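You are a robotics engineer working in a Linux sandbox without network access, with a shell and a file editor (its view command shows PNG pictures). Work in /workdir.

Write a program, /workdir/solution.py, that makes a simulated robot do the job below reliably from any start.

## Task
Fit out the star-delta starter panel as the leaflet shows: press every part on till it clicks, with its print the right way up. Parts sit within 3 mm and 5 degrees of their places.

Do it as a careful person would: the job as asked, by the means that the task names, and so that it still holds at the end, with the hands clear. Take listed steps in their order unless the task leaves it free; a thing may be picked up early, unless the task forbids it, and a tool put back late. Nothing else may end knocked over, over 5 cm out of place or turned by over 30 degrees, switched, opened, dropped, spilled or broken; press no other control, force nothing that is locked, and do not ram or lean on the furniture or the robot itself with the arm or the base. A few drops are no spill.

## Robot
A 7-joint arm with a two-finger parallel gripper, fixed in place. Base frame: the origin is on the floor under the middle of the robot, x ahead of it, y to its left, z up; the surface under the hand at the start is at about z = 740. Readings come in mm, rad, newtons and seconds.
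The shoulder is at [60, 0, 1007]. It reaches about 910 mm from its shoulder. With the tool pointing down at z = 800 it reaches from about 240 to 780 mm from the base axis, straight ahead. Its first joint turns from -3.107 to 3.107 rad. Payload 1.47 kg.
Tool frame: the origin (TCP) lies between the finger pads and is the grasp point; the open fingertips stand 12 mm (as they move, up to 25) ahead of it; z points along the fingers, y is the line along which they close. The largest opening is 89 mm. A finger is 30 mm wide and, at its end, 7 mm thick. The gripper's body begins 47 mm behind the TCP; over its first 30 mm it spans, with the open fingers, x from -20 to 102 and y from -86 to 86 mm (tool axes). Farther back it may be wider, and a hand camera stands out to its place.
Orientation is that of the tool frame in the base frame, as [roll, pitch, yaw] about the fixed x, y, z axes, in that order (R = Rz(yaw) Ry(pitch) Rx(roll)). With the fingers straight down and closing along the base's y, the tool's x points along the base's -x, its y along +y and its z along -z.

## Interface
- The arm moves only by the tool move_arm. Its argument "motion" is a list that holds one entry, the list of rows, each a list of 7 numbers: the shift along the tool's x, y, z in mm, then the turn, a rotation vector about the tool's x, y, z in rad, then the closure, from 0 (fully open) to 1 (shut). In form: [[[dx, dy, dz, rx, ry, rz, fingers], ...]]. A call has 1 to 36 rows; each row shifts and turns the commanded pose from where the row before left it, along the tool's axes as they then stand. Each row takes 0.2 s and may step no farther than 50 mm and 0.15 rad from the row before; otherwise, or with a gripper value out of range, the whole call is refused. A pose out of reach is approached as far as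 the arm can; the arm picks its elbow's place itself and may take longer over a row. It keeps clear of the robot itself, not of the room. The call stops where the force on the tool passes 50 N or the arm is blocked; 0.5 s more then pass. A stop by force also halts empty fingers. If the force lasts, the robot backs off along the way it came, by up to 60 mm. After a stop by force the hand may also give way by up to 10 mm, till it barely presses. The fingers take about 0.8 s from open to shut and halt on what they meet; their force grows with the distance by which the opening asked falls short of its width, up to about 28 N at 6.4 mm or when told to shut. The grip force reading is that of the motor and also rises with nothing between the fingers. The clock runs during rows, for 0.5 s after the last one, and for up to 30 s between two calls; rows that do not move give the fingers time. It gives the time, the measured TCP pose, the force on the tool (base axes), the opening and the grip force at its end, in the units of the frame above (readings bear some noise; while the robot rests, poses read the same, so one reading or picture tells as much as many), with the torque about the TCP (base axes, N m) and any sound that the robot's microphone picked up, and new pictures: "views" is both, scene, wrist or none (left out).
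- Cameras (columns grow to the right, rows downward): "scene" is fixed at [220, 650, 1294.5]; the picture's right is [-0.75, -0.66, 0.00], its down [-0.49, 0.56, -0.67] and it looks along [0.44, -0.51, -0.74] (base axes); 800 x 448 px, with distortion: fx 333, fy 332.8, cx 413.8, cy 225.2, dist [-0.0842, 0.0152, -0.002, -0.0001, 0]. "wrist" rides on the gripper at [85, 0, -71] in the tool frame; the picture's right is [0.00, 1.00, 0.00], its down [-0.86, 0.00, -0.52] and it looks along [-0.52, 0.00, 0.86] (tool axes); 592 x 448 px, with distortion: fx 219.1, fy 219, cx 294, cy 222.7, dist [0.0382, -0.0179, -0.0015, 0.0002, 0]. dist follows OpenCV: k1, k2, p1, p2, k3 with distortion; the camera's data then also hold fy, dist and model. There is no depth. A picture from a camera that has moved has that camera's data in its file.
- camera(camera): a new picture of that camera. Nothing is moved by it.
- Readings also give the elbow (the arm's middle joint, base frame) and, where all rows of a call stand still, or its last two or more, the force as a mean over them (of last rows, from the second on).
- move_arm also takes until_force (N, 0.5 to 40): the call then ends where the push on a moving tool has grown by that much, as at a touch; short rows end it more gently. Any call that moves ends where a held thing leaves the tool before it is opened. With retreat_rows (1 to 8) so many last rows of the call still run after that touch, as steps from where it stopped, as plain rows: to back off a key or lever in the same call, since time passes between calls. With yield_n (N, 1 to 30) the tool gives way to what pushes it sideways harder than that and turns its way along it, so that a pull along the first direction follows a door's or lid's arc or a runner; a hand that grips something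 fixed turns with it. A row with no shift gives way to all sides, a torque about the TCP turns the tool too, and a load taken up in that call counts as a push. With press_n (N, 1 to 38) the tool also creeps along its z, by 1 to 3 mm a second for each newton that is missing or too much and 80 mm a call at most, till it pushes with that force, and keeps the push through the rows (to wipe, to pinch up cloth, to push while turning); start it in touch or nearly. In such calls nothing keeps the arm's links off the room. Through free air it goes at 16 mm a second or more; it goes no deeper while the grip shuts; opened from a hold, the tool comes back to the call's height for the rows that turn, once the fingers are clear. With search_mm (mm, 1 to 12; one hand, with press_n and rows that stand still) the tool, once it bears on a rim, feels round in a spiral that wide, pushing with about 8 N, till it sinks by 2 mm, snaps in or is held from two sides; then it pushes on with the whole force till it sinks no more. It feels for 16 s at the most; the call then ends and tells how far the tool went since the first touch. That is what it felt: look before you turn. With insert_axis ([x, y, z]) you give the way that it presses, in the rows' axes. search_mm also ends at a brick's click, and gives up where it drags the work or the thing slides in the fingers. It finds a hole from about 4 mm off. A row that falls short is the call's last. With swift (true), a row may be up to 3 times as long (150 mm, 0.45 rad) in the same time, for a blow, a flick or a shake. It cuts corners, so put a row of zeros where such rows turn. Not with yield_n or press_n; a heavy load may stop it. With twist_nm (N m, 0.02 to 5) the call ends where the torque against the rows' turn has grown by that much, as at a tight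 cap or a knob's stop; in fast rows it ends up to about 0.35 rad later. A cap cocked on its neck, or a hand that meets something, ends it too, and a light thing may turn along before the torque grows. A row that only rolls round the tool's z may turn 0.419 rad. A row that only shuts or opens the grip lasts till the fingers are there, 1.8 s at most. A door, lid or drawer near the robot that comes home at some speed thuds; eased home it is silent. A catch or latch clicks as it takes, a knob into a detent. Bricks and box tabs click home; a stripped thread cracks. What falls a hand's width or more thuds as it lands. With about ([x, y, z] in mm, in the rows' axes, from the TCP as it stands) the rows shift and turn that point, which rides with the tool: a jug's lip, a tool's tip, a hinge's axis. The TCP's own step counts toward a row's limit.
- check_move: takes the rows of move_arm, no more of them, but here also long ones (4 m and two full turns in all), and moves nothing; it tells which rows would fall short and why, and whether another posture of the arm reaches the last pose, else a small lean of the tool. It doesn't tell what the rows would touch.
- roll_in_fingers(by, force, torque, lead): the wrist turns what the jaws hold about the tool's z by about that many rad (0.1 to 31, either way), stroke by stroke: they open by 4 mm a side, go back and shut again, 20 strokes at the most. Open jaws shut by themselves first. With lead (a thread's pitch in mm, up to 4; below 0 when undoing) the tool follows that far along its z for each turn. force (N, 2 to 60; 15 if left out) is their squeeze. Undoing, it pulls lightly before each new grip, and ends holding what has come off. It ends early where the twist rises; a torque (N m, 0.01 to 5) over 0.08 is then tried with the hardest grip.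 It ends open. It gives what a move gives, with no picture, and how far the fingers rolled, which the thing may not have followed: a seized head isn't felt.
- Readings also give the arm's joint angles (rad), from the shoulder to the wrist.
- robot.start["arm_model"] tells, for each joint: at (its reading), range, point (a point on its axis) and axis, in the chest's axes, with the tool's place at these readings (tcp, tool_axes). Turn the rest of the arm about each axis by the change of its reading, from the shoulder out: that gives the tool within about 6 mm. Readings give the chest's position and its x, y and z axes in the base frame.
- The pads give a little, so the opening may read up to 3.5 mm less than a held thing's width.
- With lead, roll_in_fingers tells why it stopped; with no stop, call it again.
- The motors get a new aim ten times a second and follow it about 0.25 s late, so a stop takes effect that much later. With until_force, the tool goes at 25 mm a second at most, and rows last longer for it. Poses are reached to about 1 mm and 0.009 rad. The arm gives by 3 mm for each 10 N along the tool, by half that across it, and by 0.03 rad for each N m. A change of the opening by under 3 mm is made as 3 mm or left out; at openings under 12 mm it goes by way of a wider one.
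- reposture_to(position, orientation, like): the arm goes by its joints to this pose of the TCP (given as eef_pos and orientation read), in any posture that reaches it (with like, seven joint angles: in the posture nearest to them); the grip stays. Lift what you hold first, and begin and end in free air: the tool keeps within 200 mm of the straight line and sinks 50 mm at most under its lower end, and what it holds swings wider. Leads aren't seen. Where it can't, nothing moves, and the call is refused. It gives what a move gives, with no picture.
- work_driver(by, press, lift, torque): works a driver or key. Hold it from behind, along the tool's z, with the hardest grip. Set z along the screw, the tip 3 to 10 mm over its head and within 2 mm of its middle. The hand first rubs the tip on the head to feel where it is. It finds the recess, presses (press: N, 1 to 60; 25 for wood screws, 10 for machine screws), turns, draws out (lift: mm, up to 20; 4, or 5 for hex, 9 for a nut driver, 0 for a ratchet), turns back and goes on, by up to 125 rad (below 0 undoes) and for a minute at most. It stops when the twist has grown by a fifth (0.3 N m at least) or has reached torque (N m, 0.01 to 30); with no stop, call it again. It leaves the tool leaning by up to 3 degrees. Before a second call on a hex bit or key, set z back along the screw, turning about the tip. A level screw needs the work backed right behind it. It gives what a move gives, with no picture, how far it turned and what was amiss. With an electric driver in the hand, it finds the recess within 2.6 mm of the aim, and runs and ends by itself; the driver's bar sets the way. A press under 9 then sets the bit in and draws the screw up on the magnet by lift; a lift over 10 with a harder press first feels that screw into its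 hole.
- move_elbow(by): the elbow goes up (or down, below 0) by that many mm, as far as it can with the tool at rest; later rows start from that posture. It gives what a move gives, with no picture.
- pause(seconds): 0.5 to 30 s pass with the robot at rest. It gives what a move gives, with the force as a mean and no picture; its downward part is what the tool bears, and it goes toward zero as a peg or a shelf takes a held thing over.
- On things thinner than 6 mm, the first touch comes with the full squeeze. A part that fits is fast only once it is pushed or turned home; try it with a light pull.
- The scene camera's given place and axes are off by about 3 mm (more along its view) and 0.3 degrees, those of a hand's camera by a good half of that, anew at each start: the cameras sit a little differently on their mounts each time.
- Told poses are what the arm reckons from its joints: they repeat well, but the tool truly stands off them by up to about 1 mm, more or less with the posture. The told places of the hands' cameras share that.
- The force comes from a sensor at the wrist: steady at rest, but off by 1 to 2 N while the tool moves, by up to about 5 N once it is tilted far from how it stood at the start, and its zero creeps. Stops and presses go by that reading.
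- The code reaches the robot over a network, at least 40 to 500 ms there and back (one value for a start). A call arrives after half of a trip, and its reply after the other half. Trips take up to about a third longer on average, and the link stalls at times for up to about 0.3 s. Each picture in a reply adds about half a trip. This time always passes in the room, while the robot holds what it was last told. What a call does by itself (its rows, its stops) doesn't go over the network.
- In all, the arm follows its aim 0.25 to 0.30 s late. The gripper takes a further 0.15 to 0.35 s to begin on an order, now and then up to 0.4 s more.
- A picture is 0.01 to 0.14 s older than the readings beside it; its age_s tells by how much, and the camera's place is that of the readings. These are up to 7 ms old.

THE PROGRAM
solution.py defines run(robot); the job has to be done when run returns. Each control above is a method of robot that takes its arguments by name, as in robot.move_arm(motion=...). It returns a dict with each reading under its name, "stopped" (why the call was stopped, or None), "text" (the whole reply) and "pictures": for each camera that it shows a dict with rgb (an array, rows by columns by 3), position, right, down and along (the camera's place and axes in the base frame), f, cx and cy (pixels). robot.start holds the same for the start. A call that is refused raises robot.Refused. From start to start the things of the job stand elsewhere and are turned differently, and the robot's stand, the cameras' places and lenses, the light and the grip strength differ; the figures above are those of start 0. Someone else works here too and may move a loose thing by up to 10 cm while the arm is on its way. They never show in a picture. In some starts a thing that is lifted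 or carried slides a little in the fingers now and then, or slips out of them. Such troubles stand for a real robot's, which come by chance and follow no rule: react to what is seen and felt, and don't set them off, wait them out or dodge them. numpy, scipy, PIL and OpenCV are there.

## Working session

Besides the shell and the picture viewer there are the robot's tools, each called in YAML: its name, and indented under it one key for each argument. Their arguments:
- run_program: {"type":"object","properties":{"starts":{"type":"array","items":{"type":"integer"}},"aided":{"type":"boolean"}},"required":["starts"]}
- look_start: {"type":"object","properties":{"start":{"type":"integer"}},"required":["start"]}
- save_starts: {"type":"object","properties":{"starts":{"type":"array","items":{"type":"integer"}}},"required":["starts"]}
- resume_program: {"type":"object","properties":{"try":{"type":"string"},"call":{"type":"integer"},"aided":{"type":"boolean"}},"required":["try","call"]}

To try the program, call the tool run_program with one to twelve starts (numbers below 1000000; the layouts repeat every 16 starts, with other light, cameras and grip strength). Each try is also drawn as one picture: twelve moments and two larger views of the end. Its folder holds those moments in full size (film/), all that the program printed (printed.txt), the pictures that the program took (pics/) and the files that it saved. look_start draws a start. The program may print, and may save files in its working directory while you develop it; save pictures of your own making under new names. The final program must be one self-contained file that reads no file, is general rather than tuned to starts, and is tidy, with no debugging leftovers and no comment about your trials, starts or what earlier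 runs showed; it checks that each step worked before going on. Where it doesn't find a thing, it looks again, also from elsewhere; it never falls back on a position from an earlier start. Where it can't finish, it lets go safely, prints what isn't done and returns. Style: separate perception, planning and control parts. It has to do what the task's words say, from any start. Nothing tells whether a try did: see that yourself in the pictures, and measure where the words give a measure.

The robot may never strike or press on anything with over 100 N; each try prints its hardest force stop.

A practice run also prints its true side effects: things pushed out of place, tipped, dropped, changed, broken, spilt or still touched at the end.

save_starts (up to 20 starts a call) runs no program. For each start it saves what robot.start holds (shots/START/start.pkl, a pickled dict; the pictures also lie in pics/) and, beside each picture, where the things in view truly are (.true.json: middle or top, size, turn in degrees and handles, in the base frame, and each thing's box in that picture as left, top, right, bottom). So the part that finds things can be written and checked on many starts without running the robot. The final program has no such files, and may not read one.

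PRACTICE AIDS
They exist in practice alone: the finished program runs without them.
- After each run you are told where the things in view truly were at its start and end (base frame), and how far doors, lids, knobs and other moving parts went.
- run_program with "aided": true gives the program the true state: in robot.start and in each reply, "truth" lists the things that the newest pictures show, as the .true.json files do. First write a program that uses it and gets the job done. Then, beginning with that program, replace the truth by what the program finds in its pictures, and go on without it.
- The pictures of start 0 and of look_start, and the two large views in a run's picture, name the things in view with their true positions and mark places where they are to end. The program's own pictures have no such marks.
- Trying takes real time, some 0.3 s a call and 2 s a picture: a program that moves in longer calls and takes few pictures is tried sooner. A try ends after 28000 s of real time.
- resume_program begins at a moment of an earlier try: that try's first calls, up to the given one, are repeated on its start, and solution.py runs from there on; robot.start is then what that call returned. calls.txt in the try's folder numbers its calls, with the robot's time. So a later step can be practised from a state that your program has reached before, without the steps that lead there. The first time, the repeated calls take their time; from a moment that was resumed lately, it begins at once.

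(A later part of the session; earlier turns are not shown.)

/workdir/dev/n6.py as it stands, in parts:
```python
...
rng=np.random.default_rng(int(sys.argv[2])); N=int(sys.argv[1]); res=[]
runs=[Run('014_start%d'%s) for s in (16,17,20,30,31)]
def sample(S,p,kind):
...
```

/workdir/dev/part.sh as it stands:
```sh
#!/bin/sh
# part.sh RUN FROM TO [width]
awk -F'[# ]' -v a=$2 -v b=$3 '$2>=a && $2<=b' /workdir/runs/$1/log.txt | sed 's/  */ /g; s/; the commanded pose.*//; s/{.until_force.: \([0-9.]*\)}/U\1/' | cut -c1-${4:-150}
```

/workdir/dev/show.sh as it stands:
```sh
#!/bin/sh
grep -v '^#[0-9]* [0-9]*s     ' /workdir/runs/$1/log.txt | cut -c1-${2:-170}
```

run_program:
  starts: [35,37,38,40,41,42,43,44]
  aided: true

```text
start 35: the program ran to its end; ended at 2592 s after 1077 calls; force stops 0; side effects: none; picture: runs/015_start35/film.png
truly, at the start (base frame, mm): end stop middle [347.0, 435.0, 746.0], turned 146.0 degrees; terminal block middle [447.0, -80.0, 767.0], turned 79.0 degrees; terminal block middle [277.0, 18.0, 748.0], turned 15.0 degrees; terminal block middle [351.0, 609.0, 748.0], turned 21.0 degrees; terminal block middle [629.0, -16.0, 748.0], turned 8.0 degrees; end stop middle [532.0, -108.0, 746.0], turned 106.0 degrees; timer base middle [473.0, 605.0, 754.0], turned -14.0 degrees; control breaker middle [518.0, 425.0, 778.0], turned -118.0 degrees; three-pole breaker middle [629.0, 390.0, 767.0], turned -111.0 degrees; relay base middle [649.0, -353.0, 754.0], turned -174.0 degrees; overload relay middle [598.0, -195.0, 762.0], turned 1.0 degrees; small contactor middle [466.0, -212.0, 762.0], turned 70.0 degrees; small contactor middle [275.0, 286.0, 762.0], turned 18.0 degrees; main contactor middle [407.0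, 339.0, 767.0], turned 179.0 degrees; auxiliary block middle [712.0, 492.0, 756.0], turned -166.0 degrees; plug-in timer middle [629.0, 242.0, 760.0], turned -84.0 degrees
truly, at the end (base frame, mm): end stop middle [527.0, 62.0, 769.0], turned -90.0 degrees; terminal block middle [527.0, 44.0, 775.0], turned -90.0 degrees; terminal block middle [527.0, 24.0, 775.0], turned -90.0 degrees; terminal block middle [527.0, 4.0, 775.0], turned -90.0 degrees; terminal block middle [527.0, -16.0, 775.0], turned -90.0 degrees; end stop middle [527.0, -34.0, 769.0], turned 90.0 degrees; timer base middle [527.0, 112.0, 762.0], turned -90.0 degrees; control breaker middle [527.0, 161.0, 786.0], turned -90.0 degrees; three-pole breaker middle [527.0, 213.0, 786.0], turned -90.0 degrees; relay base middle [403.0, -30.0, 762.0], turned -90.0 degrees; overload relay middle [403.0, 29.0, 782.0], turned -90.0 degrees; small contactor middle [403.0, 90.0, 788.0], turned -90.0 degrees; small contactor middle [403.0, 151.0, 788.0], turned -90.0 degrees; main contactor middle [403.0, 217.0, 791.0], turned -90.0 degrees; auxiliary block middle [403.0, 217.0, 844.0], turned -90.0 degrees; plug-in timer middle [527.0, 112.0, 802.0], turned -90.0 degrees
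All parts are mounted.

start 37: the program ran to its end; ended at 2126 s after 910 calls; force stops 0; side effects: none; picture: runs/015_start37/film.png
truly, at the start (base frame, mm): end stop middle [178.0, -260.0, 746.0], turned -64.0 degrees; terminal block middle [279.0, -578.0, 748.0], turned 49.0 degrees; terminal block middle [48.0, -412.0, 748.0], turned -122.0 degrees; terminal block middle [683.0, -13.0, 748.0], turned 41.0 degrees; terminal block middle [53.0, -574.0, 748.0], turned 118.0 degrees; end stop middle [-60.0, -576.0, 746.0], turned 126.0 degrees; timer base middle [674.0, -131.0, 754.0], turned -106.0 degrees; control breaker middle [424.0, -127.0, 778.0], turned -103.0 degrees; three-pole breaker middle [544.0, 39.0, 767.0], turned -35.0 degrees; relay base middle [129.0, -617.0, 754.0], turned 28.0 degrees; overload relay middle [44.0, -742.0, 762.0], turned 86.0 degrees; small contactor middle [144.0, -468.0, 762.0], turned -165.0 degrees; small contactor middle [663.0, -285.0, 762.0], turned 72.0 degrees; main contactor middle [558.0, -198.0, 767.0], turned 1.0 degrees; auxiliary block middle [387.0, -26.0, 756.0], turned 129.0 degrees; plug-in timer middle [444.0, 43.0, 760.0], turned 39.0 degrees
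truly, at the end (base frame, mm): end stop middle [346.0, -400.0, 769.0], turned -135.0 degrees; terminal block middle [333.0, -412.0, 775.0], turned 45.0 degrees; terminal block middle [319.0, -426.0, 775.0], turned 45.0 degrees; terminal block middle [305.0, -441.0, 775.0], turned 45.0 degrees; terminal block middle [291.0, -455.0, 775.0], turned 45.0 degrees; end stop middle [278.0, -467.0, 769.0], turned -135.0 degrees; timer base middle [381.0, -364.0, 762.0], turned -135.0 degrees; control breaker middle [416.0, -330.0, 786.0], turned -135.0 degrees; three-pole breaker middle [453.0, -293.0, 786.0], turned -135.0 degrees; relay base middle [193.0, -377.0, 762.0], turned -135.0 degrees; overload relay middle [235.0, -335.0, 782.0], turned -135.0 degrees; small contactor middle [278.0, -292.0, 788.0], turned -135.0 degrees; small contactor middle [321.0, -249.0, 788.0], turned -135.0 degrees; main contactor middle [368.0, -202.0, 791.0], turned -135.0 degrees; auxiliary block middle [368.0, -202.0, 844.0], turned -135.0 degrees; plug-in timer middle [381.0, -364.0, 802.0], turned -135.0 degrees
All parts are mounted.

start 38: the program ran to its end; ended at 5914 s after 2298 calls; force stops 0; side effects: panel main is still touched; picture: runs/015_start38/film.png
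truly, at the start (base frame, mm): end stop middle [681.0, 302.0, 746.0], turned 179.0 degrees; terminal block middle [255.0, -249.0, 748.0], turned 132.0 degrees; terminal block middle [237.0, -26.0, 748.0], turned 17.0 degrees; terminal block middle [286.0, 426.0, 748.0], turned 136.0 degrees; terminal block middle [479.0, -316.0, 748.0], turned -26.0 degrees; end stop middle [571.0, -206.0, 746.0], turned 18.0 degrees; timer base middle [358.0, 336.0, 754.0], turned -93.0 degrees; control breaker middle [448.0, 310.0, 778.0], turned -116.0 degrees; three-pole breaker middle [547.0, 214.0, 767.0], turned -68.0 degrees; relay base middle [386.0, -461.0, 754.0], turned 144.0 degrees; overload relay middle [585.0, -295.0, 762.0], turned -93.0 degrees; small contactor middle [373.0, -282.0, 762.0], turned -19.0 degrees; small contactor middle [546.0, 470.0, 762.0], turned 78.0 degrees; main contactor middle [447.0, 205.0, 767.0], turned -146.0 degrees; auxiliary block middle [262.0, 172.0, 756.0], turned 93.0 degrees; plug-in timer middle [423.0, 458.0, 760.0], turned -4.0 degrees
truly, at the end (base frame, mm): end stop middle [477.0, -184.0, 769.0], turned 90.0 degrees; terminal block middle [477.0, -106.0, 775.0], turned -90.0 degrees; terminal block middle [477.0, -126.0, 775.0], turned 90.0 degrees; terminal block middle [477.0, -146.0, 775.0], turned 90.0 degrees; terminal block middle [477.0, -166.0, 775.0], turned 90.0 degrees; end stop middle [477.0, -88.0, 769.0], turned -91.0 degrees; timer base middle [477.0, -38.0, 762.0], turned -90.0 degrees; control breaker middle [477.0, 11.0, 786.0], turned -90.0 degrees; three-pole breaker middle [477.0, 63.0, 786.0], turned -90.0 degrees; relay base middle [353.0, -180.0, 762.0], turned -90.0 degrees; overload relay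 middle [353.0, -121.0, 782.0], turned -90.0 degrees; small contactor middle [691.0, -164.0, 777.0], turned -80.0 degrees; small contactor middle [353.0, 1.0, 788.0], turned -90.0 degrees; main contactor middle [118.0, -103.0, 767.0], turned -79.0 degrees; auxiliary block middle [262.0, 172.0, 756.0], turned 93.0 degrees; plug-in timer middle [423.0, 458.0, 760.0], turned -4.0 degrees
Not done: the main contactor is not mounted; the star contactor is not mounted; the plug-in relay is not mounted; the plug-in timer is not mounted; the auxiliary block is not mounted.

start 40: the program ran to its end; ended at 2394 s after 997 calls; force stops 0; side effects: none; picture: runs/015_start40/film.png
truly, at the start (base frame, mm): end stop middle [647.0, 123.0, 746.0], turned -96.0 degrees; terminal block middle [300.0, -305.0, 748.0], turned -179.0 degrees; terminal block middle [308.0, -208.0, 748.0], turned -91.0 degrees; terminal block middle [327.0, 165.0, 748.0], turned 84.0 degrees; terminal block middle [378.0, -470.0, 748.0], turned -6.0 degrees; end stop middle [325.0, -551.0, 746.0], turned -83.0 degrees; timer base middle [462.0, 243.0, 754.0], turned -136.0 degrees; control breaker middle [450.0, 180.0, 778.0], turned -87.0 degrees; three-pole breaker middle [439.0, 344.0, 767.0], turned 164.0 degrees; relay base middle [628.0, -174.0, 754.0], turned 3.0 degrees; overload relay middle [750.0, -453.0, 762.0], turned 51.0 degrees; small contactor middle [486.0, -412.0, 762.0], turned 117.0 degrees; small contactor middle [692.0, 246.0, 762.0], turned 138.0 degrees; main contactor middle [461.0, 103.0, 767.0], turned -34.0 degrees; auxiliary block middle [320.0, 43.0, 756.0], turned 170.0 degrees; plug-in timer middle [623.0, 11.0, 760.0], turned 20.0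 degrees
truly, at the end (base frame, mm): terminal block middle [527.0, -206.0, 775.0], turned 90.0 degrees; terminal block middle [527.0, -226.0, 775.0], turned 90.0 degrees; terminal block middle [527.0, -246.0, 775.0], turned 90.0 degrees; terminal block middle [527.0, -266.0, 775.0], turned 90.0 degrees; end stop middle [527.0, -188.0, 769.0], turned -90.0 degrees; timer base middle [527.0, -138.0, 762.0], turned -90.0 degrees; control breaker middle [527.0, -89.0, 786.0], turned -90.0 degrees; three-pole breaker middle [527.0, -37.0, 786.0], turned -90.0 degrees; relay base middle [403.0, -280.0, 762.0], turned -90.0 degrees; overload relay middle [403.0, -221.0, 782.0], turned -90.0 degrees; small contactor middle [403.0, -160.0, 788.0], turned -90.0 degrees; small contactor middle [403.0, -99.0, 788.0], turned -90.0 degrees; main contactor middle [403.0, -33.0, 791.0], turned -90.0 degrees; auxiliary block middle [403.0, -33.0, 844.0], turned -90.0 degrees; plug-in timer middle [527.0, -138.0, 802.0], turned -90.0 degrees; plug-in relay middle [403.0, -280.0, 790.0], turned -90.0 degrees
All parts are mounted.

start 41: the program ran to its end; ended at 2307 s after 963 calls; force stops 0; side effects: none; picture: runs/015_start41/film.png
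truly, at the start (base frame, mm): end stop middle [590.0, 260.0, 746.0], turned 12.0 degrees; terminal block middle [329.0, -306.0, 748.0], turned -108.0 degrees; terminal block middle [396.0, -507.0, 748.0], turned 171.0 degrees; terminal block middle [362.0, 161.0, 748.0], turned -133.0 degrees; terminal block middle [537.0, -390.0, 748.0], turned 8.0 degrees; end stop middle [287.0, -193.0, 746.0], turned 42.0 degrees; timer base middle [550.0, 418.0, 754.0], turned 20.0 degrees; control breaker middle [458.0, 251.0, 778.0], turned -81.0 degrees; three-pole breaker middle [571.0, 130.0, 767.0], turned 1.0 degrees; relay base middle [722.0, -492.0, 754.0], turned 80.0 degrees; overload relay middle [536.0, -530.0, 762.0], turned 107.0 degrees; small contactor middle [430.0, -392.0, 762.0], turned 99.0 degrees; small contactor middle [690.0, 241.0, 762.0], turned -92.0 degrees; main contactor middle [397.0, 332.0, 767.0], turned 178.0 degrees; auxiliary block middle [282.0, 95.0, 756.0], turned 106.0 degrees; plug-in timer middle [471.0, 146.0, 760.0], turned 135.0 degrees
truly, at the end (base frame, mm): end stop middle [527.0, -234.0, 769.0], turned 90.0 degrees; terminal block middle [527.0, -156.0, 775.0], turned -90.0 degrees; terminal block middle [527.0, -176.0, 775.0], turned 90.0 degrees; terminal block middle [527.0, -196.0, 775.0], turned 90.0 degrees; terminal block middle [527.0, -216.0, 775.0], turned 90.0 degrees; end stop middle [527.0, -138.0, 769.0], turned -91.0 degrees; timer base middle [527.0, -88.0, 762.0], turned -90.0 degrees; control breaker middle [527.0, -39.0, 786.0], turned -90.0 degrees; three-pole breaker middle [527.0, 13.0, 786.0], turned -90.0 degrees; relay base middle [403.0, -230.0, 762.0], turned -90.0 degrees; overload relay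 middle [403.0, -171.0, 782.0], turned -90.0 degrees; small contactor middle [403.0, -110.0, 788.0], turned -90.0 degrees; small contactor middle [403.0, -49.0, 788.0], turned -90.0 degrees; main contactor middle [403.0, 17.0, 791.0], turned -90.0 degrees; auxiliary block middle [403.0, 17.0, 844.0], turned -90.0 degrees; plug-in timer middle [527.0, -88.0, 802.0], turned -90.0 degrees
All parts are mounted.

start 42: the program ran to its end; ended at 2274 s after 992 calls; force stops 0; side effects: none; picture: runs/015_start42/film.png
truly, at the start (base frame, mm): end stop middle [217.0, 551.0, 746.0], turned 71.0 degrees; terminal block middle [875.0, 1.0, 748.0], turned 32.0 degrees; terminal block middle [789.0, -101.0, 748.0], turned -45.0 degrees; terminal block middle [453.0, 625.0, 748.0], turned 171.0 degrees; terminal block middle [732.0, 14.0, 748.0], turned 24.0 degrees; end stop middle [656.0, 127.0, 746.0], turned -149.0 degrees; timer base middle [129.0, 524.0, 754.0], turned 31.0 degrees; control breaker middle [190.0, 424.0, 778.0], turned -35.0 degrees; three-pole breaker middle [387.0, 507.0, 767.0], turned -76.0 degrees; relay base middle [360.0, 132.0, 754.0], turned -156.0 degrees; overload relay middle [733.0, 206.0, 762.0], turned -3.0 degrees; small contactor middle [546.0, 35.0, 762.0], turned -147.0 degrees; small contactor middle [73.0, 608.0, 762.0], turned 29.0 degrees; main contactor middle [291.0, 429.0, 783.0], turned -32.0 degrees; auxiliary block middle [251.0, 249.0, 756.0], turned 166.0 degrees; plug-in timer middle [70.0, 440.0, 760.0], turned 24.0 degrees
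truly, at the end (base frame, mm): terminal block middle [554.0, 262.0, 775.0], turned 135.0 degrees; terminal block middle [568.0, 248.0, 775.0], turned -45.0 degrees; terminal block middle [582.0, 234.0, 775.0], turned -45.0 degrees; terminal block middle [596.0, 220.0, 775.0], turned -45.0 degrees; end stop middle [541.0, 275.0, 769.0], turned -45.0 degrees; timer base middle [506.0, 311.0, 762.0], turned -45.0 degrees; control breaker middle [471.0, 345.0, 786.0], turned -45.0 degrees; three-pole breaker middle [434.0, 382.0, 786.0], turned -45.0 degrees; relay base middle [518.0, 122.0, 762.0], turned -45.0 degrees; overload relay middle [476.0, 164.0, 782.0], turned -45.0 degrees; small contactor middle [390.0, 251.0, 788.0], turned -45.0 degrees; small contactor middle [433.0, 208.0, 788.0], turned -45.0 degrees; main contactor middle [343.0, 297.0, 791.0], turned -45.0 degrees; auxiliary block middle [343.0, 297.0, 844.0], turned -45.0 degrees; plug-in timer middle [506.0, 311.0, 802.0], turned -45.0 degrees; plug-in relay middle [518.0, 122.0, 790.0], turned -45.0 degrees
All parts are mounted.

start 43: the program ran to its end; ended at 2402 s after 901 calls; force stops 0; side effects: none; picture: runs/015_start43/film.png
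truly, at the start (base frame, mm): end stop middle [249.0, 411.0, 746.0], turned 152.0 degrees; terminal block middle [627.0, -124.0, 748.0], turned 26.0 degrees; terminal block middle [637.0, 106.0, 748.0], turned -71.0 degrees; terminal block middle [197.0, 321.0, 748.0], turned 30.0 degrees; terminal block middle [518.0, -16.0, 748.0], turned -162.0 degrees; end stop middle [549.0, 71.0, 746.0], turned -129.0 degrees; timer base middle [52.0, 597.0, 754.0], turned -124.0 degrees; control breaker middle [159.0, 538.0, 778.0], turned -73.0 degrees; three-pole breaker middle [185.0, 646.0, 767.0], turned -131.0 degrees; relay base middle [426.0, 46.0, 754.0], turned 21.0 degrees; overload relay middle [792.0, -47.0, 762.0], turned 60.0 degrees; small contactor middle [764.0, 134.0, 762.0], turned -55.0 degrees; small contactor middle [114.0, 417.0, 762.0], turned 121.0 degrees; main contactor middle [315.0, 497.0, 767.0], turned 55.0 degrees; auxiliary block middle [272.0, 241.0, 756.0], turned 66.0 degrees; plug-in timer middle [404.0, 670.0, 760.0], turned 9.0 degrees
truly, at the end (base frame, mm): end stop middle [506.0, 311.0, 769.0], turned -45.0 degrees; terminal block middle [518.0, 298.0, 775.0], turned 135.0 degrees; terminal block middle [532.0, 284.0, 775.0], turned 135.0 degrees; terminal block middle [547.0, 270.0, 775.0], turned 135.0 degrees; terminal block middle [561.0, 255.0, 775.0], turned 135.0 degrees; end stop middle [573.0, 243.0, 769.0], turned 135.0 degrees; timer base middle [470.0, 346.0, 762.0], turned -45.0 degrees; control breaker middle [436.0, 381.0, 786.0], turned -45.0 degrees; three-pole breaker middle [399.0, 417.0, 786.0], turned -45.0 degrees; relay base middle [483.0, 158.0, 762.0], turned -45.0 degrees; overload relay middle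 [441.0, 200.0, 782.0], turned -45.0 degrees; small contactor middle [355.0, 286.0, 788.0], turned -45.0 degrees; small contactor middle [398.0, 243.0, 788.0], turned -45.0 degrees; main contactor middle [308.0, 333.0, 791.0], turned -45.0 degrees; auxiliary block middle [308.0, 333.0, 844.0], turned -45.0 degrees; plug-in timer middle [470.0, 346.0, 802.0], turned -45.0 degrees
All parts are mounted.

start 44: the program ran to its end; ended at 1957 s after 778 calls; force stops 0; side effects: none; picture: runs/015_start44/film.png
truly, at the start (base frame, mm): end stop middle [127.0, 442.0, 746.0], turned -1.0 degrees; terminal block middle [688.0, -23.0, 748.0], turned -78.0 degrees; terminal block middle [363.0, 108.0, 748.0], turned 150.0 degrees; terminal block middle [52.0, 541.0, 748.0], turned -101.0 degrees; terminal block middle [747.0, -64.0, 748.0], turned 77.0 degrees; end stop middle [582.0, 34.0, 746.0], turned 119.0 degrees; timer base middle [291.0, 630.0, 754.0], turned -1.0 degrees; control breaker middle [204.0, 508.0, 778.0], turned -23.0 degrees; three-pole breaker middle [154.0, 678.0, 767.0], turned -55.0 degrees; relay base middle [670.0, -133.0, 754.0], turned 100.0 degrees; overload relay middle [852.0, 68.0, 762.0], turned 13.0 degrees; small contactor middle [755.0, 148.0, 762.0], turned -47.0 degrees; small contactor middle [545.0, 408.0, 780.0], turned -121.0 degrees; main contactor middle [335.0, 438.0, 783.0], turned -61.0 degrees; auxiliary block middle [203.0, 305.0, 756.0], turned -43.0 degrees; plug-in timer middle [258.0, 360.0, 760.0], turned -111.0 degrees
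truly, at the end (base frame, mm): end stop middle [609.0, 207.0, 769.0], turned 135.0 degrees; terminal block middle [554.0, 262.0, 775.0], turned 135.0 degrees; terminal block middle [568.0, 248.0, 775.0], turned 135.0 degrees; terminal block middle [582.0, 234.0, 775.0], turned 135.0 degrees; terminal block middle [596.0, 220.0, 775.0], turned 135.0 degrees; end stop middle [541.0, 275.0, 769.0], turned -45.0 degrees; timer base middle [506.0, 311.0, 762.0], turned -45.0 degrees; control breaker middle [471.0, 345.0, 786.0], turned -45.0 degrees; three-pole breaker middle [434.0, 382.0, 786.0], turned -45.0 degrees; relay base middle [518.0, 122.0, 762.0], turned -45.0 degrees; overload relay middle [476.0, 164.0, 782.0], turned -45.0 degrees; small contactor middle [433.0, 208.0, 788.0], turned -45.0 degrees; small contactor middle [390.0, 251.0, 788.0], turned -45.0 degrees; main contactor middle [343.0, 297.0, 791.0], turned -45.0 degrees; auxiliary block middle [343.0, 297.0, 844.0], turned -45.0 degrees; plug-in timer middle [506.0, 311.0, 802.0], turned -45.0 degrees
All parts are mounted.
```

```bash
cd /workdir; for s in 35 37 38 40 41 42 43 44; do f=runs/015_start$s/log.txt; echo "$s drops $(grep -c ' DROP ' $f) slips $(grep -c 'slipped out' $f) rival $(grep -c RIVAL $f) afresh $(grep -c AFRESH $f) inseat $(grep -c INSEAT $f) top $(grep -c PRESSTOP $f) notclicked $(grep -c 'PRESSED.* False' $f) | $(grep 'given up' $f | grep -v slipped | sed 's/.*given up: //' | sed 's/the fingers missed.*/missed/' | sort | uniq -c | tr -s ' ' | tr '\n' ';' | cut -c1-330)"; done; sed -i 's/014_start/015_start/' dev/n2.py; python dev/n2.py | head -8
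```

```text
35 drops 13 slips 17 rival 1 afresh 0 inseat 1 top 0 notclicked 0 |  1 missed;
37 drops 14 slips 13 rival 0 afresh 0 inseat 3 top 0 notclicked 0 |  1 a part is no longer where it was.; 1 missed; 2 something is under the three-pole breaker.;
38 drops 11 slips 11 rival 2 afresh 9 inseat 0 top 0 notclicked 0 |  4 a part is no longer where it was.; 4 there is no way to take the delta contactor.; 19 there is no way to take the main contactor.; 13 there is no way to take the star contactor.;
40 drops 14 slips 16 rival 0 afresh 0 inseat 4 top 0 notclicked 0 | 
41 drops 11 slips 11 rival 0 afresh 0 inseat 1 top 0 notclicked 0 |  1 a part is no longer where it was.; 1 missed;
42 drops 14 slips 15 rival 1 afresh 0 inseat 1 top 0 notclicked 0 | 
43 drops 11 slips 11 rival 0 afresh 0 inseat 3 top 0 notclicked 0 |  1 a part is no longer where it was.; 3 missed;
44 drops 11 slips 11 rival 1 afresh 0 inseat 2 top 0 notclicked 0 | 
F n | rad Fz_press Frad_ease Fz_ease d_ease d_open d_rise rise
8.0 2 [553.7   4.8  -0.   -2.4   0.    0.4   0.6 100.5] sd [35.8  1.1  1.8  1.   0.   0.2  0.7  1.1]
14.0 6 [505.9  12.   -0.4   0.6   0.   -0.1   0.1 100.2] sd [48.8  0.4  1.6  0.8  0.1  0.2  0.7  0.5]
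21.0 36 [503.8  19.4   1.6   1.3   0.   -1.   -1.1 100. ] sd [58.8  1.1  1.2  1.4  0.   0.6  0.6  0.7]
28.0 59 [458.5  26.    2.2   1.2   0.1  -1.1  -1.2  99. ] sd [64.6  1.5  1.4  1.4  0.1  1.   1.1  1.4]
34.0 25 [403.4  30.8   1.8   1.6   0.1  -0.4  -0.4  98.1] sd [57.4  1.9  1.7  2.6  0.1  0.8  1.   1. ]
[[ 34.  406.6  27.6   3.2  -2.3   0.    0.2  -0.2  97.6]
 [ 34.  375.3  28.8   1.8   0.8   0.    0.    0.   98.4]
```

```bash
cd /workdir && sh dev/show.sh 015_start38 150 | grep -E "DROP|PRINT|FALLEN|FORGET|AFRESH|END|TAKE|FIND|SETDOWN|PRESSED" | awk -F'[# ]' '$2>560' | cut -c1-140 | head -70
```

```text
#564 1330s FALLEN main contactor 0.07 [445.   1. 709.] [ 0.6   0.52 -0.61] panel [-53.  29. -31.] 4
#564 1330s FIND [('main contactor', None)]
#568 1346s FALLEN main contactor -0.01 [437. -27. 714.] [ 0.03 -0.57 -0.82] panel [-26.  21. -26.] 4
#568 1346s FIND [('main contactor', None)]
#572 1362s FALLEN main contactor 0.11 [447.  77. 857.] [-0.05 -0.2  -0.98] panel [-129.   32.  117.] 4
#572 1362s FIND [('main contactor', None)]
#594 1411s FIND [('main contactor', None)]
#602 1433s FALLEN main contactor -0.05 [441. -22. 722.] [-0.33 -0.78 -0.54] panel [-30.  25. -18.] 4
#602 1433s FIND [('main contactor', None)]
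#606 1449s FALLEN main contactor 0.26 [ 428. -269.  844.] [ 0.37 -0.61  0.7 ] panel [217.  13. 104.] 4
#606 1449s FIND [('main contactor', None)]
#610 1464s FALLEN main contactor 0.04 [482.  66. 762.] [ 0.25 -0.41  0.88] panel [-118.   66.   22.] 4
#610 1464s FIND [('main contactor', None)]
#614 1480s FALLEN main contactor -0.09 [444.   4. 731.] [0.45 0.38 0.81] panel [-57.  29.  -9.] 4
#614 1480s FIND [('main contactor', None)]
#638 1532s FIND [('main contactor', None)]
#644 1551s FALLEN main contactor 0.00 [ 369. -333.  836.] [0.28 0.61 0.74] panel [281. -45.  96.] 4
#644 1551s FIND [('main contactor', None)]
#650 1569s FALLEN main contactor -0.12 [450.  19. 739.] [-0.39 -0.24  0.89] panel [-72.  35.  -1.] 4
#650 1569s FIND [('main contactor', None)]
#654 1585s FALLEN main contactor 0.13 [ 326. -283.  824.] [-0.18  0.98  0.12] panel [231. -89.  83.] 4
#654 1585s FIND [('main contactor', None)]
#658 1601s FALLEN main contactor 0.03 [ 438. -133.  719.] [-0.31 -0.2  -0.93] panel [ 81.  23. -21.] 4
#658 1601s FIND [('main contactor', None)]
#658 1601s TAKE delta contactor up[0. 0. 1.] w 75.0 axis 1 tilt 40 at [ 372. -285.  762.]
#663 1615s SETDOWN delta contactor False
#673 1635s TAKE delta contactor MOUNT w 42.0 axis 1 tilt 0 at [ 420. -313.  780.]
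#674 1642s TAKE delta contactor MOUNT w 42.0 axis 1 tilt 0 at [ 420. -313.  780.]
#680 1659s DROP delta contactor 5/11 [134. 110.  88.]
#683 1665s FORGET delta contactor
#684 1666s PRINT A step is given up: the delta contactor slipped out.
#688 1680s FALLEN delta contactor -0.03 [ 432. -121.  731.] [-0.39  0.87  0.29] panel [68. 17. -9.] 4
#688 1680s FALLEN main contactor -0.08 [443. -21. 723.] [-0.36 -0.55 -0.75] panel [-31.  28. -17.] 4
#688 1680s FIND [('main contactor', None), ('delta contactor', None)]
#714 1738s FIND [('main contactor', ([837.0, -147.0, 784.0], [0.4, -0.0, -0.9])), ('delta contactor', None)]
#720 1760s FALLEN delta contactor -0.10 [461.  32. 748.] [0.27 0.25 0.93] panel [-85.  46.   8.] 4
#720 1760s FIND [('delta contactor', None)]
#726 1779s FALLEN delta contactor 0.27 [ 728. -135.  830.] [ 0.3  -0.19 -0.93] panel [ 82. 313.  90.] 4
#726 1779s FIND [('delta contactor', None)]
#732 1799s FALLEN delta contactor 0.02 [ 443. -115.  730.] [-0.24 -0.97 -0.07] panel [ 62.  28. -10.] 4
#732 1799s FIND [('delta contactor', None)]
#738 1818s FALLEN delta contactor 0.52 [753. 221. 791.] [-0.26 -0.08  0.96] panel [-274.  337.   51.] 4
#738 1818s FIND [('delta contactor', None)]
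#760 1867s FIND [('delta contactor', None)]
#766 1886s FALLEN delta contactor -0.03 [458.  60. 750.] [0.04 0.01 1.  ] panel [-112.   42.   10.] 4
#766 1886s FIND [('delta contactor', None)]
#770 1902s FALLEN delta contactor -0.03 [424.  19. 717.] [ 0.15  0.66 -0.74] panel [-71.   9. -23.] 4
#770 1902s FIND [('delta contactor', None)]
#776 1920s FALLEN delta contactor 0.08 [452. -10. 777.] [-0.  1.  0.] panel [-42.  37.  38.] 4
#776 1920s FIND [('delta contactor', None)]
#782 1938s FALLEN delta contactor -0.10 [466.  52. 765.] [-0.13  0.07  0.99] panel [-105.   50.   25.] 4
#782 1938s FIND [('delta contactor', None)]
#808 1993s FIND [('delta contactor', None)]
#816 2015s FALLEN delta contactor -0.04 [439.  19. 721.] [-0.36  0.88  0.32] panel [-71.  23. -19.] 4
#816 2015s FIND [('delta contactor', None)]
#820 2031s FALLEN delta contactor 0.08 [457. -30. 708.] [ 0.16 -0.98 -0.1 ] panel [-22.  42. -32.] 4
#820 2031s FIND [('delta contactor', None)]
#824 2046s FALLEN delta contactor -0.04 [463.  24. 739.] [-0.19 -0.11  0.97] panel [-76.  47.  -1.] 4
#824 2046s FIND [('delta contactor', None)]
#828 2062s FALLEN delta contactor -0.06 [ 437. -131.  726.] [ 0.31 -0.95  0.04] panel [ 79.  22. -14.] 4
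#828 2062s FIND [('delta contactor', None)]
#828 2062s TAKE star contactor up[0. 0. 1.] w 75.0 axis 1 tilt 40 at [548. 469. 762.]
#834 2082s SETDOWN star contactor False
#841 2098s TAKE star contactor MOUNT w 42.0 axis 1 tilt 0 at [503. 351. 780.]
#842 2106s TAKE star contactor MOUNT w 42.0 axis 1 tilt 0 at [504. 351. 780.]
#848 2122s DROP star contactor 4/14 [-286.  137.   38.]
#851 2128s FORGET star contactor
#852 2129s PRINT A step is given up: the star contactor slipped out.
#856 2141s FALLEN delta contactor 1.15 [593. 171. 762.] [ 1. -0.  0.] panel [-224.  177.   22.] 4
#856 2141s FALLEN delta contactor -0.03 [430. -91. 729.] [ 0.13 -0.95  0.3 ] panel [ 38.  15. -11.] 4
```

```bash
cd /workdir && sh dev/part.sh 015_start38 505 530 | grep -v SWING | cut -c1-150 | grep -v "^#[0-9]* [0-9]*s move [0-9]* \[.*g 88" | head -30; echo ...; sh dev/part.sh 015_start38 676 684 | cut -c1-170; echo ...; sh dev/show.sh 015_start38 150 | grep -E "DROP|PRINT|FORGET|AFRESH|END|TAKE|FIND|SETDOWN|PRESSED" | awk -F'[# ]' '$2>856' | grep -v "None)\]$" | cut -c1-170 | uniq -f2 | head -40;  tail -22 runs/015_start38/log.txt | grep -v SWING | cut -c1-160 | tail -8
```

```text
#505 1166s move 1 [450.6, 205.7, 851.7] F [0.2, 0.3, -1.1] g 87.1
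#506 1170s move 17 U8 [450.4, 206.0, 776.7] F [0.3, 0.3, -0.5] g 87.1
#507 1172s move 1 [450.4, 205.9, 776.8] F [0.3, 0.6, -0.6] g 74.9
#507 1172s GRIP main contactor q0.69 d0.5 err [-0.5 -0.3 0.1]
#508 1173s move 2 [450.3, 205.8, 808.5] F [0.1, 0.0, -5.9] g 74.9
#508 1173s SETDOWN main contactor False
#509 1174s move 1 [450.7, 206.1, 808.8] F [0.2, 0.3, -5.5] g 74.9
#510 1179s move 22 [477.1, 217.5, 818.4] F [0.3, 0.8, -5.2] g 74.9
#511 1180s move 1 [476.8, 216.2, 818.5] F [0.4, 0.6, -5.0] g 74.9
#512 1182s move 6 U5 [476.5, 217.1, 796.6] F [0.4, 0.7, -5.3] g 74.9
#513 1185s move 16 U2.5 [476.7, 216.7, 786.8] F [0.1, 0.7, -4.4] g 74.9 stopped in row 10: the force on the tool changed by as much as was asked
#514 1186s move 1 [476.8, 216.8, 786.9] F [0.5, 0.5, -0.7] g 86.8
#515 1187s move 3 [476.1, 217.2, 871.7] F [0.6, 0.7, -0.6] g 86.8
#515 1187s TAKE main contactor MOUNT w 42.0 axis 1 tilt 0 at [482. 210. 783.]
#516 1194s move 31 [482.5, 211.1, 904.2] F [0.5, 0.3, -0.7] g 53.5
#516 1194s REVIEW main contactor q0.84 d0.8;
#516 1194s INK main contactor -0.73 FLIP
#516 1194s REPLAN
#516 1194s TAKE main contactor MOUNT w 42.0 axis 1 tilt 0 at [483. 210. 783.]
#517 1201s move 28 [483.3, 210.8, 904.0] F [0.3, 0.3, -0.6] g 53.5
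#517 1201s REVIEW main contactor q0.82 d0.8;
#517 1201s INK main contactor 0.71 
#518 1202s move 1 [483.3, 210.4, 893.9] F [0.7, 0.3, -0.8] g 53.5
#519 1206s move 16 U8 [483.6, 210.1, 818.3] F [0.5, 0.2, -0.6] g 53.5
#520 1208s move 1 [483.6, 210.1, 818.6] F [0.9, 0.0, -0.6] g 42.0
#520 1208s GRIP main contactor q0.81 d0.5 err [-0.2 0.5 0. ]
#521 1209s move 2 [483.5, 210.7, 850.2] F [0.6, 0.3, -5.0] g 42.0
#522 1214s move 18 [390.8, 83.7, 920.8] F [0.3, 0.3, -5.3] g 42.0
#522 1214s DROP main contactor 18/21 [-134. -25. 102.]
#523 1215s move 6 [354.2, 66.1, 879.3] F [0.6, 0.4, -0.7] g 49.7
...
#676 1650s move 1 [421.6, -311.6, 894.5] F [0.6, -0.4, -0.4] g 53.5
#677 1654s move 17 U8 [421.7, -311.7, 818.2] F [0.3, -0.1, -0.4] g 53.5
#678 1656s move 1 [421.7, -311.9, 818.4] F [-0.9, 0.0, 0.2] g 42.0
#678 1656s GRIP delta contactor q0.74 d0.4 err [-0.4 0.7 0. ]
#679 1657s move 2 [421.9, -311.6, 850.3] F [0.5, -0.3, -3.9] g 42.0
#680 1659s move 6 [526.7, -184.7, 907.0] F [0.2, -0.7, -3.9] g 42.0
#680 1659s DROP delta contactor 5/11 [134. 110. 88.]
#681 1661s move 8 [487.3, -90.5, 907.5] F [0.3, -0.7, -0.5] g 49.7
#682 1664s move 5 [487.2, -90.6, 907.4] F [0.4, -0.6, -0.5] g 0.0
#683 1665s move 4 [487.2, -90.6, 907.4] F [0.4, -0.6, -0.5] g 0.0
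#683 1665s FORGET delta contactor
#684 1666s move 1 [487.3, -90.6, 910.5] F [0.4, -0.2, -0.6] g 0.0
#684 1666s PRINT A step is given up: the delta contactor slipped out.
#684 1666s ROUND [487. -92. 869.]
...
#989 2518s TAKE overload relay up[0. 0. 1.] w 70.0 axis 1 tilt 40 at [ 585. -298.  762.]
#994 2532s SETDOWN overload relay False
#1001 2545s TAKE overload relay MOUNT w 40.0 axis 1 tilt 0 at [ 560. -313.  774.]
#1007 2558s DROP overload relay 4/10 [219. 152.  52.]
#1010 2564s FORGET overload relay
#1011 2565s PRINT A step is given up: the overload relay slipped out.
#1015 2577s TAKE overload relay MOUNT w 40.0 axis 1 tilt 0 at [ 548. -257.  774.]
#1029 2617s PRESSED overload relay True touch 4.7 8:1.5 14:1.5 21:0.5 off [ 0.7 -0.3  0.5] [-0.   0.1  0. ]
#1031 2620s TAKE relay base MOUNT w 36.0 axis 1 tilt 0 at [ 385. -463.  754.]
#1037 2636s DROP relay base 12/20 [289.  42.  32.]
#1040 2641s FORGET relay base
#1041 2642s PRINT A step is given up: the relay base slipped out.
#1045 2656s TAKE relay base MOUNT w 36.0 axis 1 tilt 0 at [ 447. -316.  754.]
#1060 2695s PRESSED relay base True touch 1.5 8:1.4 14:1.3 21:1.3 28:0.3 off [ 0.2 -0.4  0.3] [ 0.1 -0.1  0.1]
#1062 2698s TAKE main contactor up[1. 0. 0.] w 75.0 axis 1 tilt 59 at [ 837. -147.  784.]
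#1063 2705s FORGET main contactor
#1063 2705s PRINT A step is given up: a part is no longer where it was.
#1093 2783s FIND [('main contactor', ([835.0, 116.0, 784.0], [-0.4, -0.0, -0.9]))]
#1093 2783s FORGET main contactor
#1093 2783s PRINT A step is given up: there is no way to take the main contactor.
#1126 2867s FIND [('main contactor', ([838.0, 123.0, 784.0], [-0.4, -0.0, -0.9]))]
#1126 2867s FORGET main contactor
#1126 2867s PRINT A step is given up: there is no way to take the main contactor.
#1158 2947s FIND [('main contactor', ([852.0, -133.0, 783.0], [0.0, 0.0, -1.0]))]
#1158 2947s FORGET main contactor
#1158 2947s PRINT A step is given up: there is no way to take the main contactor.
#1158 2947s AFRESH
#1180 2996s FORGET delta contactor
#1180 2996s FORGET star contactor
#1180 2996s FORGET plug-in relay
#1180 2996s FORGET plug-in timer
#1180 2996s FORGET auxiliary block
#1180 2996s FIND [('main contactor', None), ('delta contactor', ([593.0, 171.0, 762.0], [1.0, 0.0, 0.0])), ('star contactor', None), ('plug-in relay',
#1186 3017s FIND [('main contactor', None), ('star contactor', ([251.0, 176.0, 780.0], [0.0, -0.0, -1.0]))]
#1212 3076s FIND [('main contactor', ([842.0, 120.0, 782.0], [0.0, -0.4, -0.9]))]
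#1212 3076s FORGET main contactor
#1212 3076s PRINT A step is given up: there is no way to take the main contactor.
#1245 3160s FIND [('main contactor', ([822.0, 124.0, 782.0], [-0.0, 0.4, -0.9]))]
#1245 3160s FORGET main contactor
#1245 3160s PRINT A step is given up: there is no way to take the main contactor.
#2293 5901s     move 13  [365.7, 18.9, 970.6] F [1.8, -1.0, -0.4] g 88.9
#2294 5903s     move 6  [445.1, -102.2, 970.6] F [1.6, -1.0, -0.7] g 88.9
#2295 5909s     move 28  [365.6, -120.5, 970.5] F [1.7, -1.1, -0.8] g 88.9
#2296 5911s     repo 0  [365.8, -121.4, 971.1] F [1.6, -1.2, -0.4] g 88.9
#2297 5912s     move 3  [365.7, -121.4, 971.0] F [1.8, -1.2, -0.6] g 88.9
#2298 5914s     move 6  [445.4, -0.4, 970.0] F [1.7, -1.1, -0.8] g 88.9
#2298 5914s PRINT Not done: the main contactor is not mounted; the star contactor is not mounted; the plug-in relay is not mounted; the plug-in timer is not mou
#2298 5914s END real 4880 cpu 562
```

View /workdir/runs/015_start38/film.png

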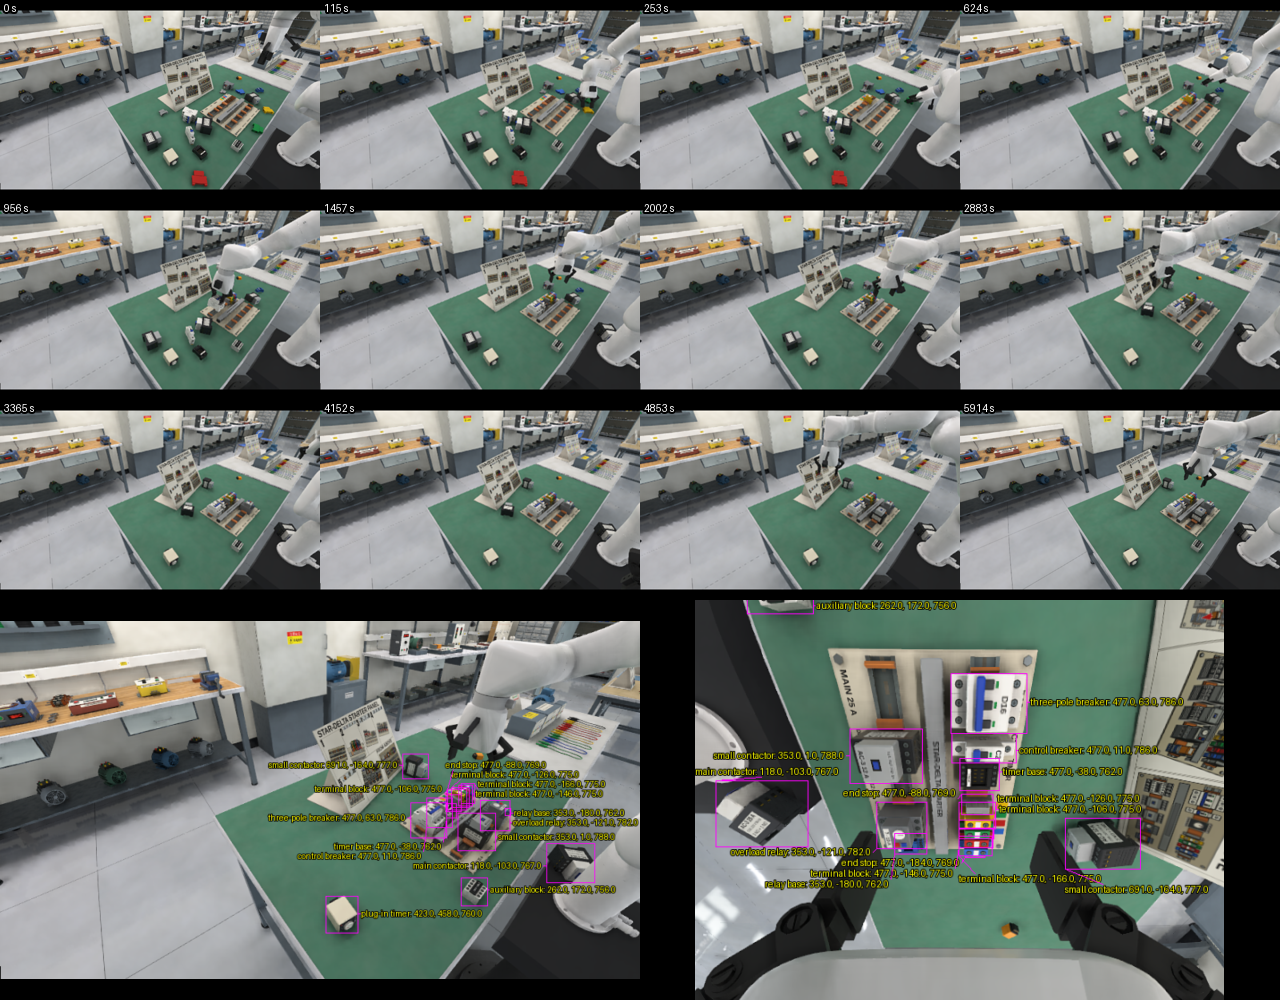

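```bash
cd /workdir && grep -h "FALLEN\|FIND" runs/015_start38/log.txt | grep -o "\(star\|delta\) contactor\( [0-9.]* \[ *[67][0-9][0-9]\. *-[^]]*\] \[[^]]*\]\|', (\[[^)]*)\)" | sort | uniq -c | sort -k1,1nr | head -14; cat src/25_fallen.py; sed -n '/^def odd_spots/,/^def find_parts/p' src/24_scene.py
```

```text
      1 delta contactor 0.15 [ 788. -169.  901.] [-0.82  0.4  -0.41]
      1 delta contactor 0.15 [735. -27. 813.] [ 0.14  0.8  -0.58]
      1 delta contactor 0.16 [717. -17. 799.] [ 0.24 -0.28 -0.93]
      1 delta contactor 0.17 [723. -88. 795.] [ 0.01 -0.83 -0.56]
      1 delta contactor 0.19 [728. -50. 808.] [-0.04  0.73  0.68]
      1 delta contactor 0.25 [718. -58. 777.] [-0.  1.  0.]
      1 delta contactor 0.27 [ 728. -135.  830.] [ 0.3  -0.19 -0.93]
      1 delta contactor 0.27 [736. -34. 824.] [ 0.43  0.05 -0.9 ]
      1 delta contactor 0.29 [732. -74. 826.] [ 0.38  0.89 -0.25]
      1 delta contactor 0.32 [ 761. -149.  847.] [0.86 0.35 0.37]
      1 delta contactor 0.35 [721. -70. 801.] [-0.    1.   -0.02]
      1 delta contactor 0.40 [ 759. -130.  856.] [ 0.01  1.   -0.04]
      1 delta contactor', ([593.0, 171.0, 762.0], [-1.0, -0.0, -0.0])
      1 delta contactor', ([593.0, 171.0, 762.0], [1.0, 0.0, 0.0])


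# ======================================================================
# Perception: a part that has fallen, and may lie any way on anything
# ======================================================================

ANY_WAY = np.array([6.0, 6.0, 6.0, 0.2, 0.2, 0.2])
FALL_RANGE = 290.0


@cache
def all_turns():
    """Turns about 20 degrees apart, but for those a half turn about z away."""
    heights = spaced(-1, 1, 0.018)
    angles = np.c_[2.4 * np.arange(len(heights)), np.arccos(heights)]
    angles = [(*pair, yaw) for pair in angles for yaw in spaced(0, np.pi, 0.35)]
    return np.array([pose(rotation) for rotation in Rotation.from_euler("ZYZ", angles).as_matrix()])


def gaps_to(things, points):
    return np.min([thing.distance(points) for thing in things], 0)


def likely_middles(shape, point, known, views, count):
    """Places near a point where all views show the shape's paints rather than what is expected."""
    offsets = np.arange(-FALL_RANGE, FALL_RANGE, 6)
    points = mesh(point[0] + offsets, point[1] + offsets, BENCH_Z + np.arange(shape.size.min() / 2, 140, 6))
    points = points[known[0].spans(points)]
    paints = LIKENESS[np.unique(shape.face_paint)].max((0, 1))
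    total, seen = np.zeros(len(points)), np.zeros(len(points))
    for view in views:
        blur = 0.22 * np.median(shape.size) * view.lens[0, 0] / np.linalg.norm(view.eye - point)
        odd = cv2.GaussianBlur((paints[view.codes] - view.explained) * (view.hand_depth == FAR_AWAY), (0, 0), blur)
        shown = view.shows(points, 0)
        total += shown * odd[view.cells(view.project(points))]
        seen += shown
    best = np.argsort(-total / (seen + 1))[:8000]
    points, scores, middles = points[best], (total / (seen + 1))[best], []
    gaps = gaps_to(known, points)
    scores[(gaps < 0.35 * shape.size.min()) | (gaps > shape.radius)] = -np.inf
    for _ in range(count):
        middles.append(points[scores.argmax()])
        scores[np.linalg.norm((points - middles[-1]) / (1, 1, 1.5), axis=1) < 0.45 * shape.radius] = -np.inf
    return np.array(middles)


def jiggled(shape, frames, views, steps):
    """Each pose after random trials, by ever smaller steps in mm, to match better; and its gain."""
    random = np.random.default_rng(0)
    for step in steps:
        moves = step * random.normal(size=(len(frames), 32, 6)) * np.linspace(0, 1, 32)[:, None]
        changes = np.tile(np.eye(4), (moves.size // 6, 1, 1))
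        changes[:, :3, :3] = Rotation.from_rotvec(moves[..., 3:].reshape(-1, 3) * 1.4 / shape.radius).as_matrix()
        changes[:, :3, 3] = moves[..., :3].reshape(-1, 3) + shape.middle - changes[:, :3, :3] @ shape.middle
        trials = frames[:, None] @ changes.reshape(len(frames), -1, 4, 4)
        gains = gains_of(shape, trials.reshape(-1, 4, 4), views).reshape(len(frames), -1)
        frames = trials[np.arange(len(frames)), gains.argmax(1)]
    return frames, gains.max(1)


def unlike_best(shape, frames, gains, count):
    """The best poses that differ from each other."""
    corners = mesh(*zip(shape.least, shape.most)) @ frames[:, :3, :3].transpose(0, 2, 1) + frames[:, None, :3, 3]
    gains, chosen = gains.copy(), []
    while len(chosen) < count and np.isfinite(gains.max()):
        chosen.append(gains.argmax())
        gains[np.linalg.norm(corners - corners[chosen[-1]], axis=2).max(1) < 0.3 * shape.radius] = -np.inf
    return frames[chosen]


def plausibility(shape, frame, share, known, views):
    """The merit of a pose, less where it would float or be inside a known thing."""
    gap = gaps_to(known, carry(frame, shape.face_point)).min()
    return (merit(shape, frame, share, views) + 0.3 * agreement(Thing("", shape, frame), views)
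            - 0.04 * max(-gap - 2, gap - 4, 0))


def levelled(shape, frame):
    """The nearest pose in which the shape rests on the bench."""
    ups = [rest[2] * signs for rest in shape.rests for signs in ((1, 1, 1), (-1, -1, 1))]
    up = frame[:3, :3] @ max(ups, key=lambda up: up @ frame[2, :3])
    return resting(shape, facing_up(up) @ frame[:3, :3], carry(frame, shape.middle))


def find_fallen(shape, point, known, views):
    """The most plausible pose of a shape near a point, and its plausibility."""
    for view in views:
        view.expect(known)
    middles = likely_middles(shape, point, known, views, 12)
    frames = np.tile(all_turns() @ shift(*-shape.middle), (len(middles), 1, 1, 1))
    frames[..., :3, 3] += middles[:, None]
    frames = np.concatenate([unlike_best(shape, each, gains_of(shape, each, views), 12) for each in frames])
    frames, gains = jiggled(shape, frames, views, shape.radius * np.array([0.2, 0.17, 0.14, 0.12]))
    frames = unlike_best(shape, frames, gains, 24)
    frames, gains = jiggled(shape, np.concatenate([frames, frames @ HALF_TURN]), views, np.geomspace(5, 1, 10))
    fits = [fit_edges(shape, frame, views, ANY_WAY, reaches=(5, 4, 3, 2, 2))
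            for frame in unlike_best(shape, frames, gains, 16)]
    best, share = max(fits, key=lambda fit: plausibility(shape, *fit, known, views))
    squared = pose(levelled(shape, best)[:3, :3]) @ shift(*-shape.middle)
    fits = [(*fit_edges(shape, levelled(shape, best), views), 0.06), (best, share, 0),
            (*fit_edges(shape, shift(*carry(best, shape.middle)) @ squared, views, ANY_WAY), 0)]
    return max(((frame, plausibility(shape, frame, share, known, views) + bonus) for frame, share, bonus in fits),
               key=lambda fit: fit[1])
def odd_spots(bench, views):
    """The middles of patches of the bench where all views show something other than what is expected."""
    points = mesh(MAP_X, MAP_Y, (BENCH_Z + 7,))
    inside = np.flatnonzero((np.abs(carry(inverse(bench.pose), points)[:, :2]) < bench.shape.most[:2] - 4).all(1))
    best, count = np.zeros(len(points)), np.zeros(len(points))
    for view in views:
        shown = inside[view.shows(points[inside], 12)]
        cells = view.cells(view.project(points[shown]))
        best[shown] = np.maximum(best[shown], view.explained[cells] * view.plain[cells])
        count[shown] += view.plain[cells]
    odd = ((best < 0.4) & (count > 0)).reshape(len(MAP_X), len(MAP_Y))
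    depth = ndimage.gaussian_filter(ndimage.distance_transform_edt(ndimage.binary_closing(odd)), 1.2)
    spots = []
    while depth.max() > 1.1 and len(spots) < 40:
        row, column = np.unravel_index(depth.argmax(), depth.shape)
        spots.append(np.array([MAP_X[row], MAP_Y[column], BENCH_Z + 15]))
        depth[np.hypot((MAP_X - MAP_X[row])[:, None], MAP_Y - MAP_Y[column]) < 50] = 0
    return spots


def guesses_at(spot, shapes, views):
    """For each shape, its best pose on the bench near a spot and the gain of that pose."""
    places = np.array([(0, 0), (9, 0), (-9, 0), (0, 9), (0, -9)])
    moves = np.array([(x, y, angle) for x, y in places for angle in np.radians(np.arange(0, 360, 20))])
    rough = [(shape, *best_of(shape, resting(shape, rest, spot), moves, views))
             for shape in shapes for rest in shape.rests]
    highest = max(gain for _, _, gain in rough)
    guesses = {shape: (None, 0.0) for shape in shapes}
    for shape, frame, gain in rough:
        if gain > max(0.55 * highest, 0):
            frame, gain = climb(shape, frame, views)
            flipped = frame @ turn(Z * np.pi)
            flipped = resting(shape, flipped[:3, :3], carry(frame, shape.middle))
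            guesses[shape] = max(guesses[shape], (frame, gain), best_of(shape, flipped, np.zeros((1, 3)), views),
                                 key=lambda guess: guess[1])
    return guesses


def agreement(thing, views):
    """How well the thing explains the views, from about 0.8 where it is to -1 over bare mat."""
    gain, area = match(thing.shape, thing.pose[None], views)
    return float(gain[0] / max(area[0], 100))


def find_parts(lost, known, views):
```

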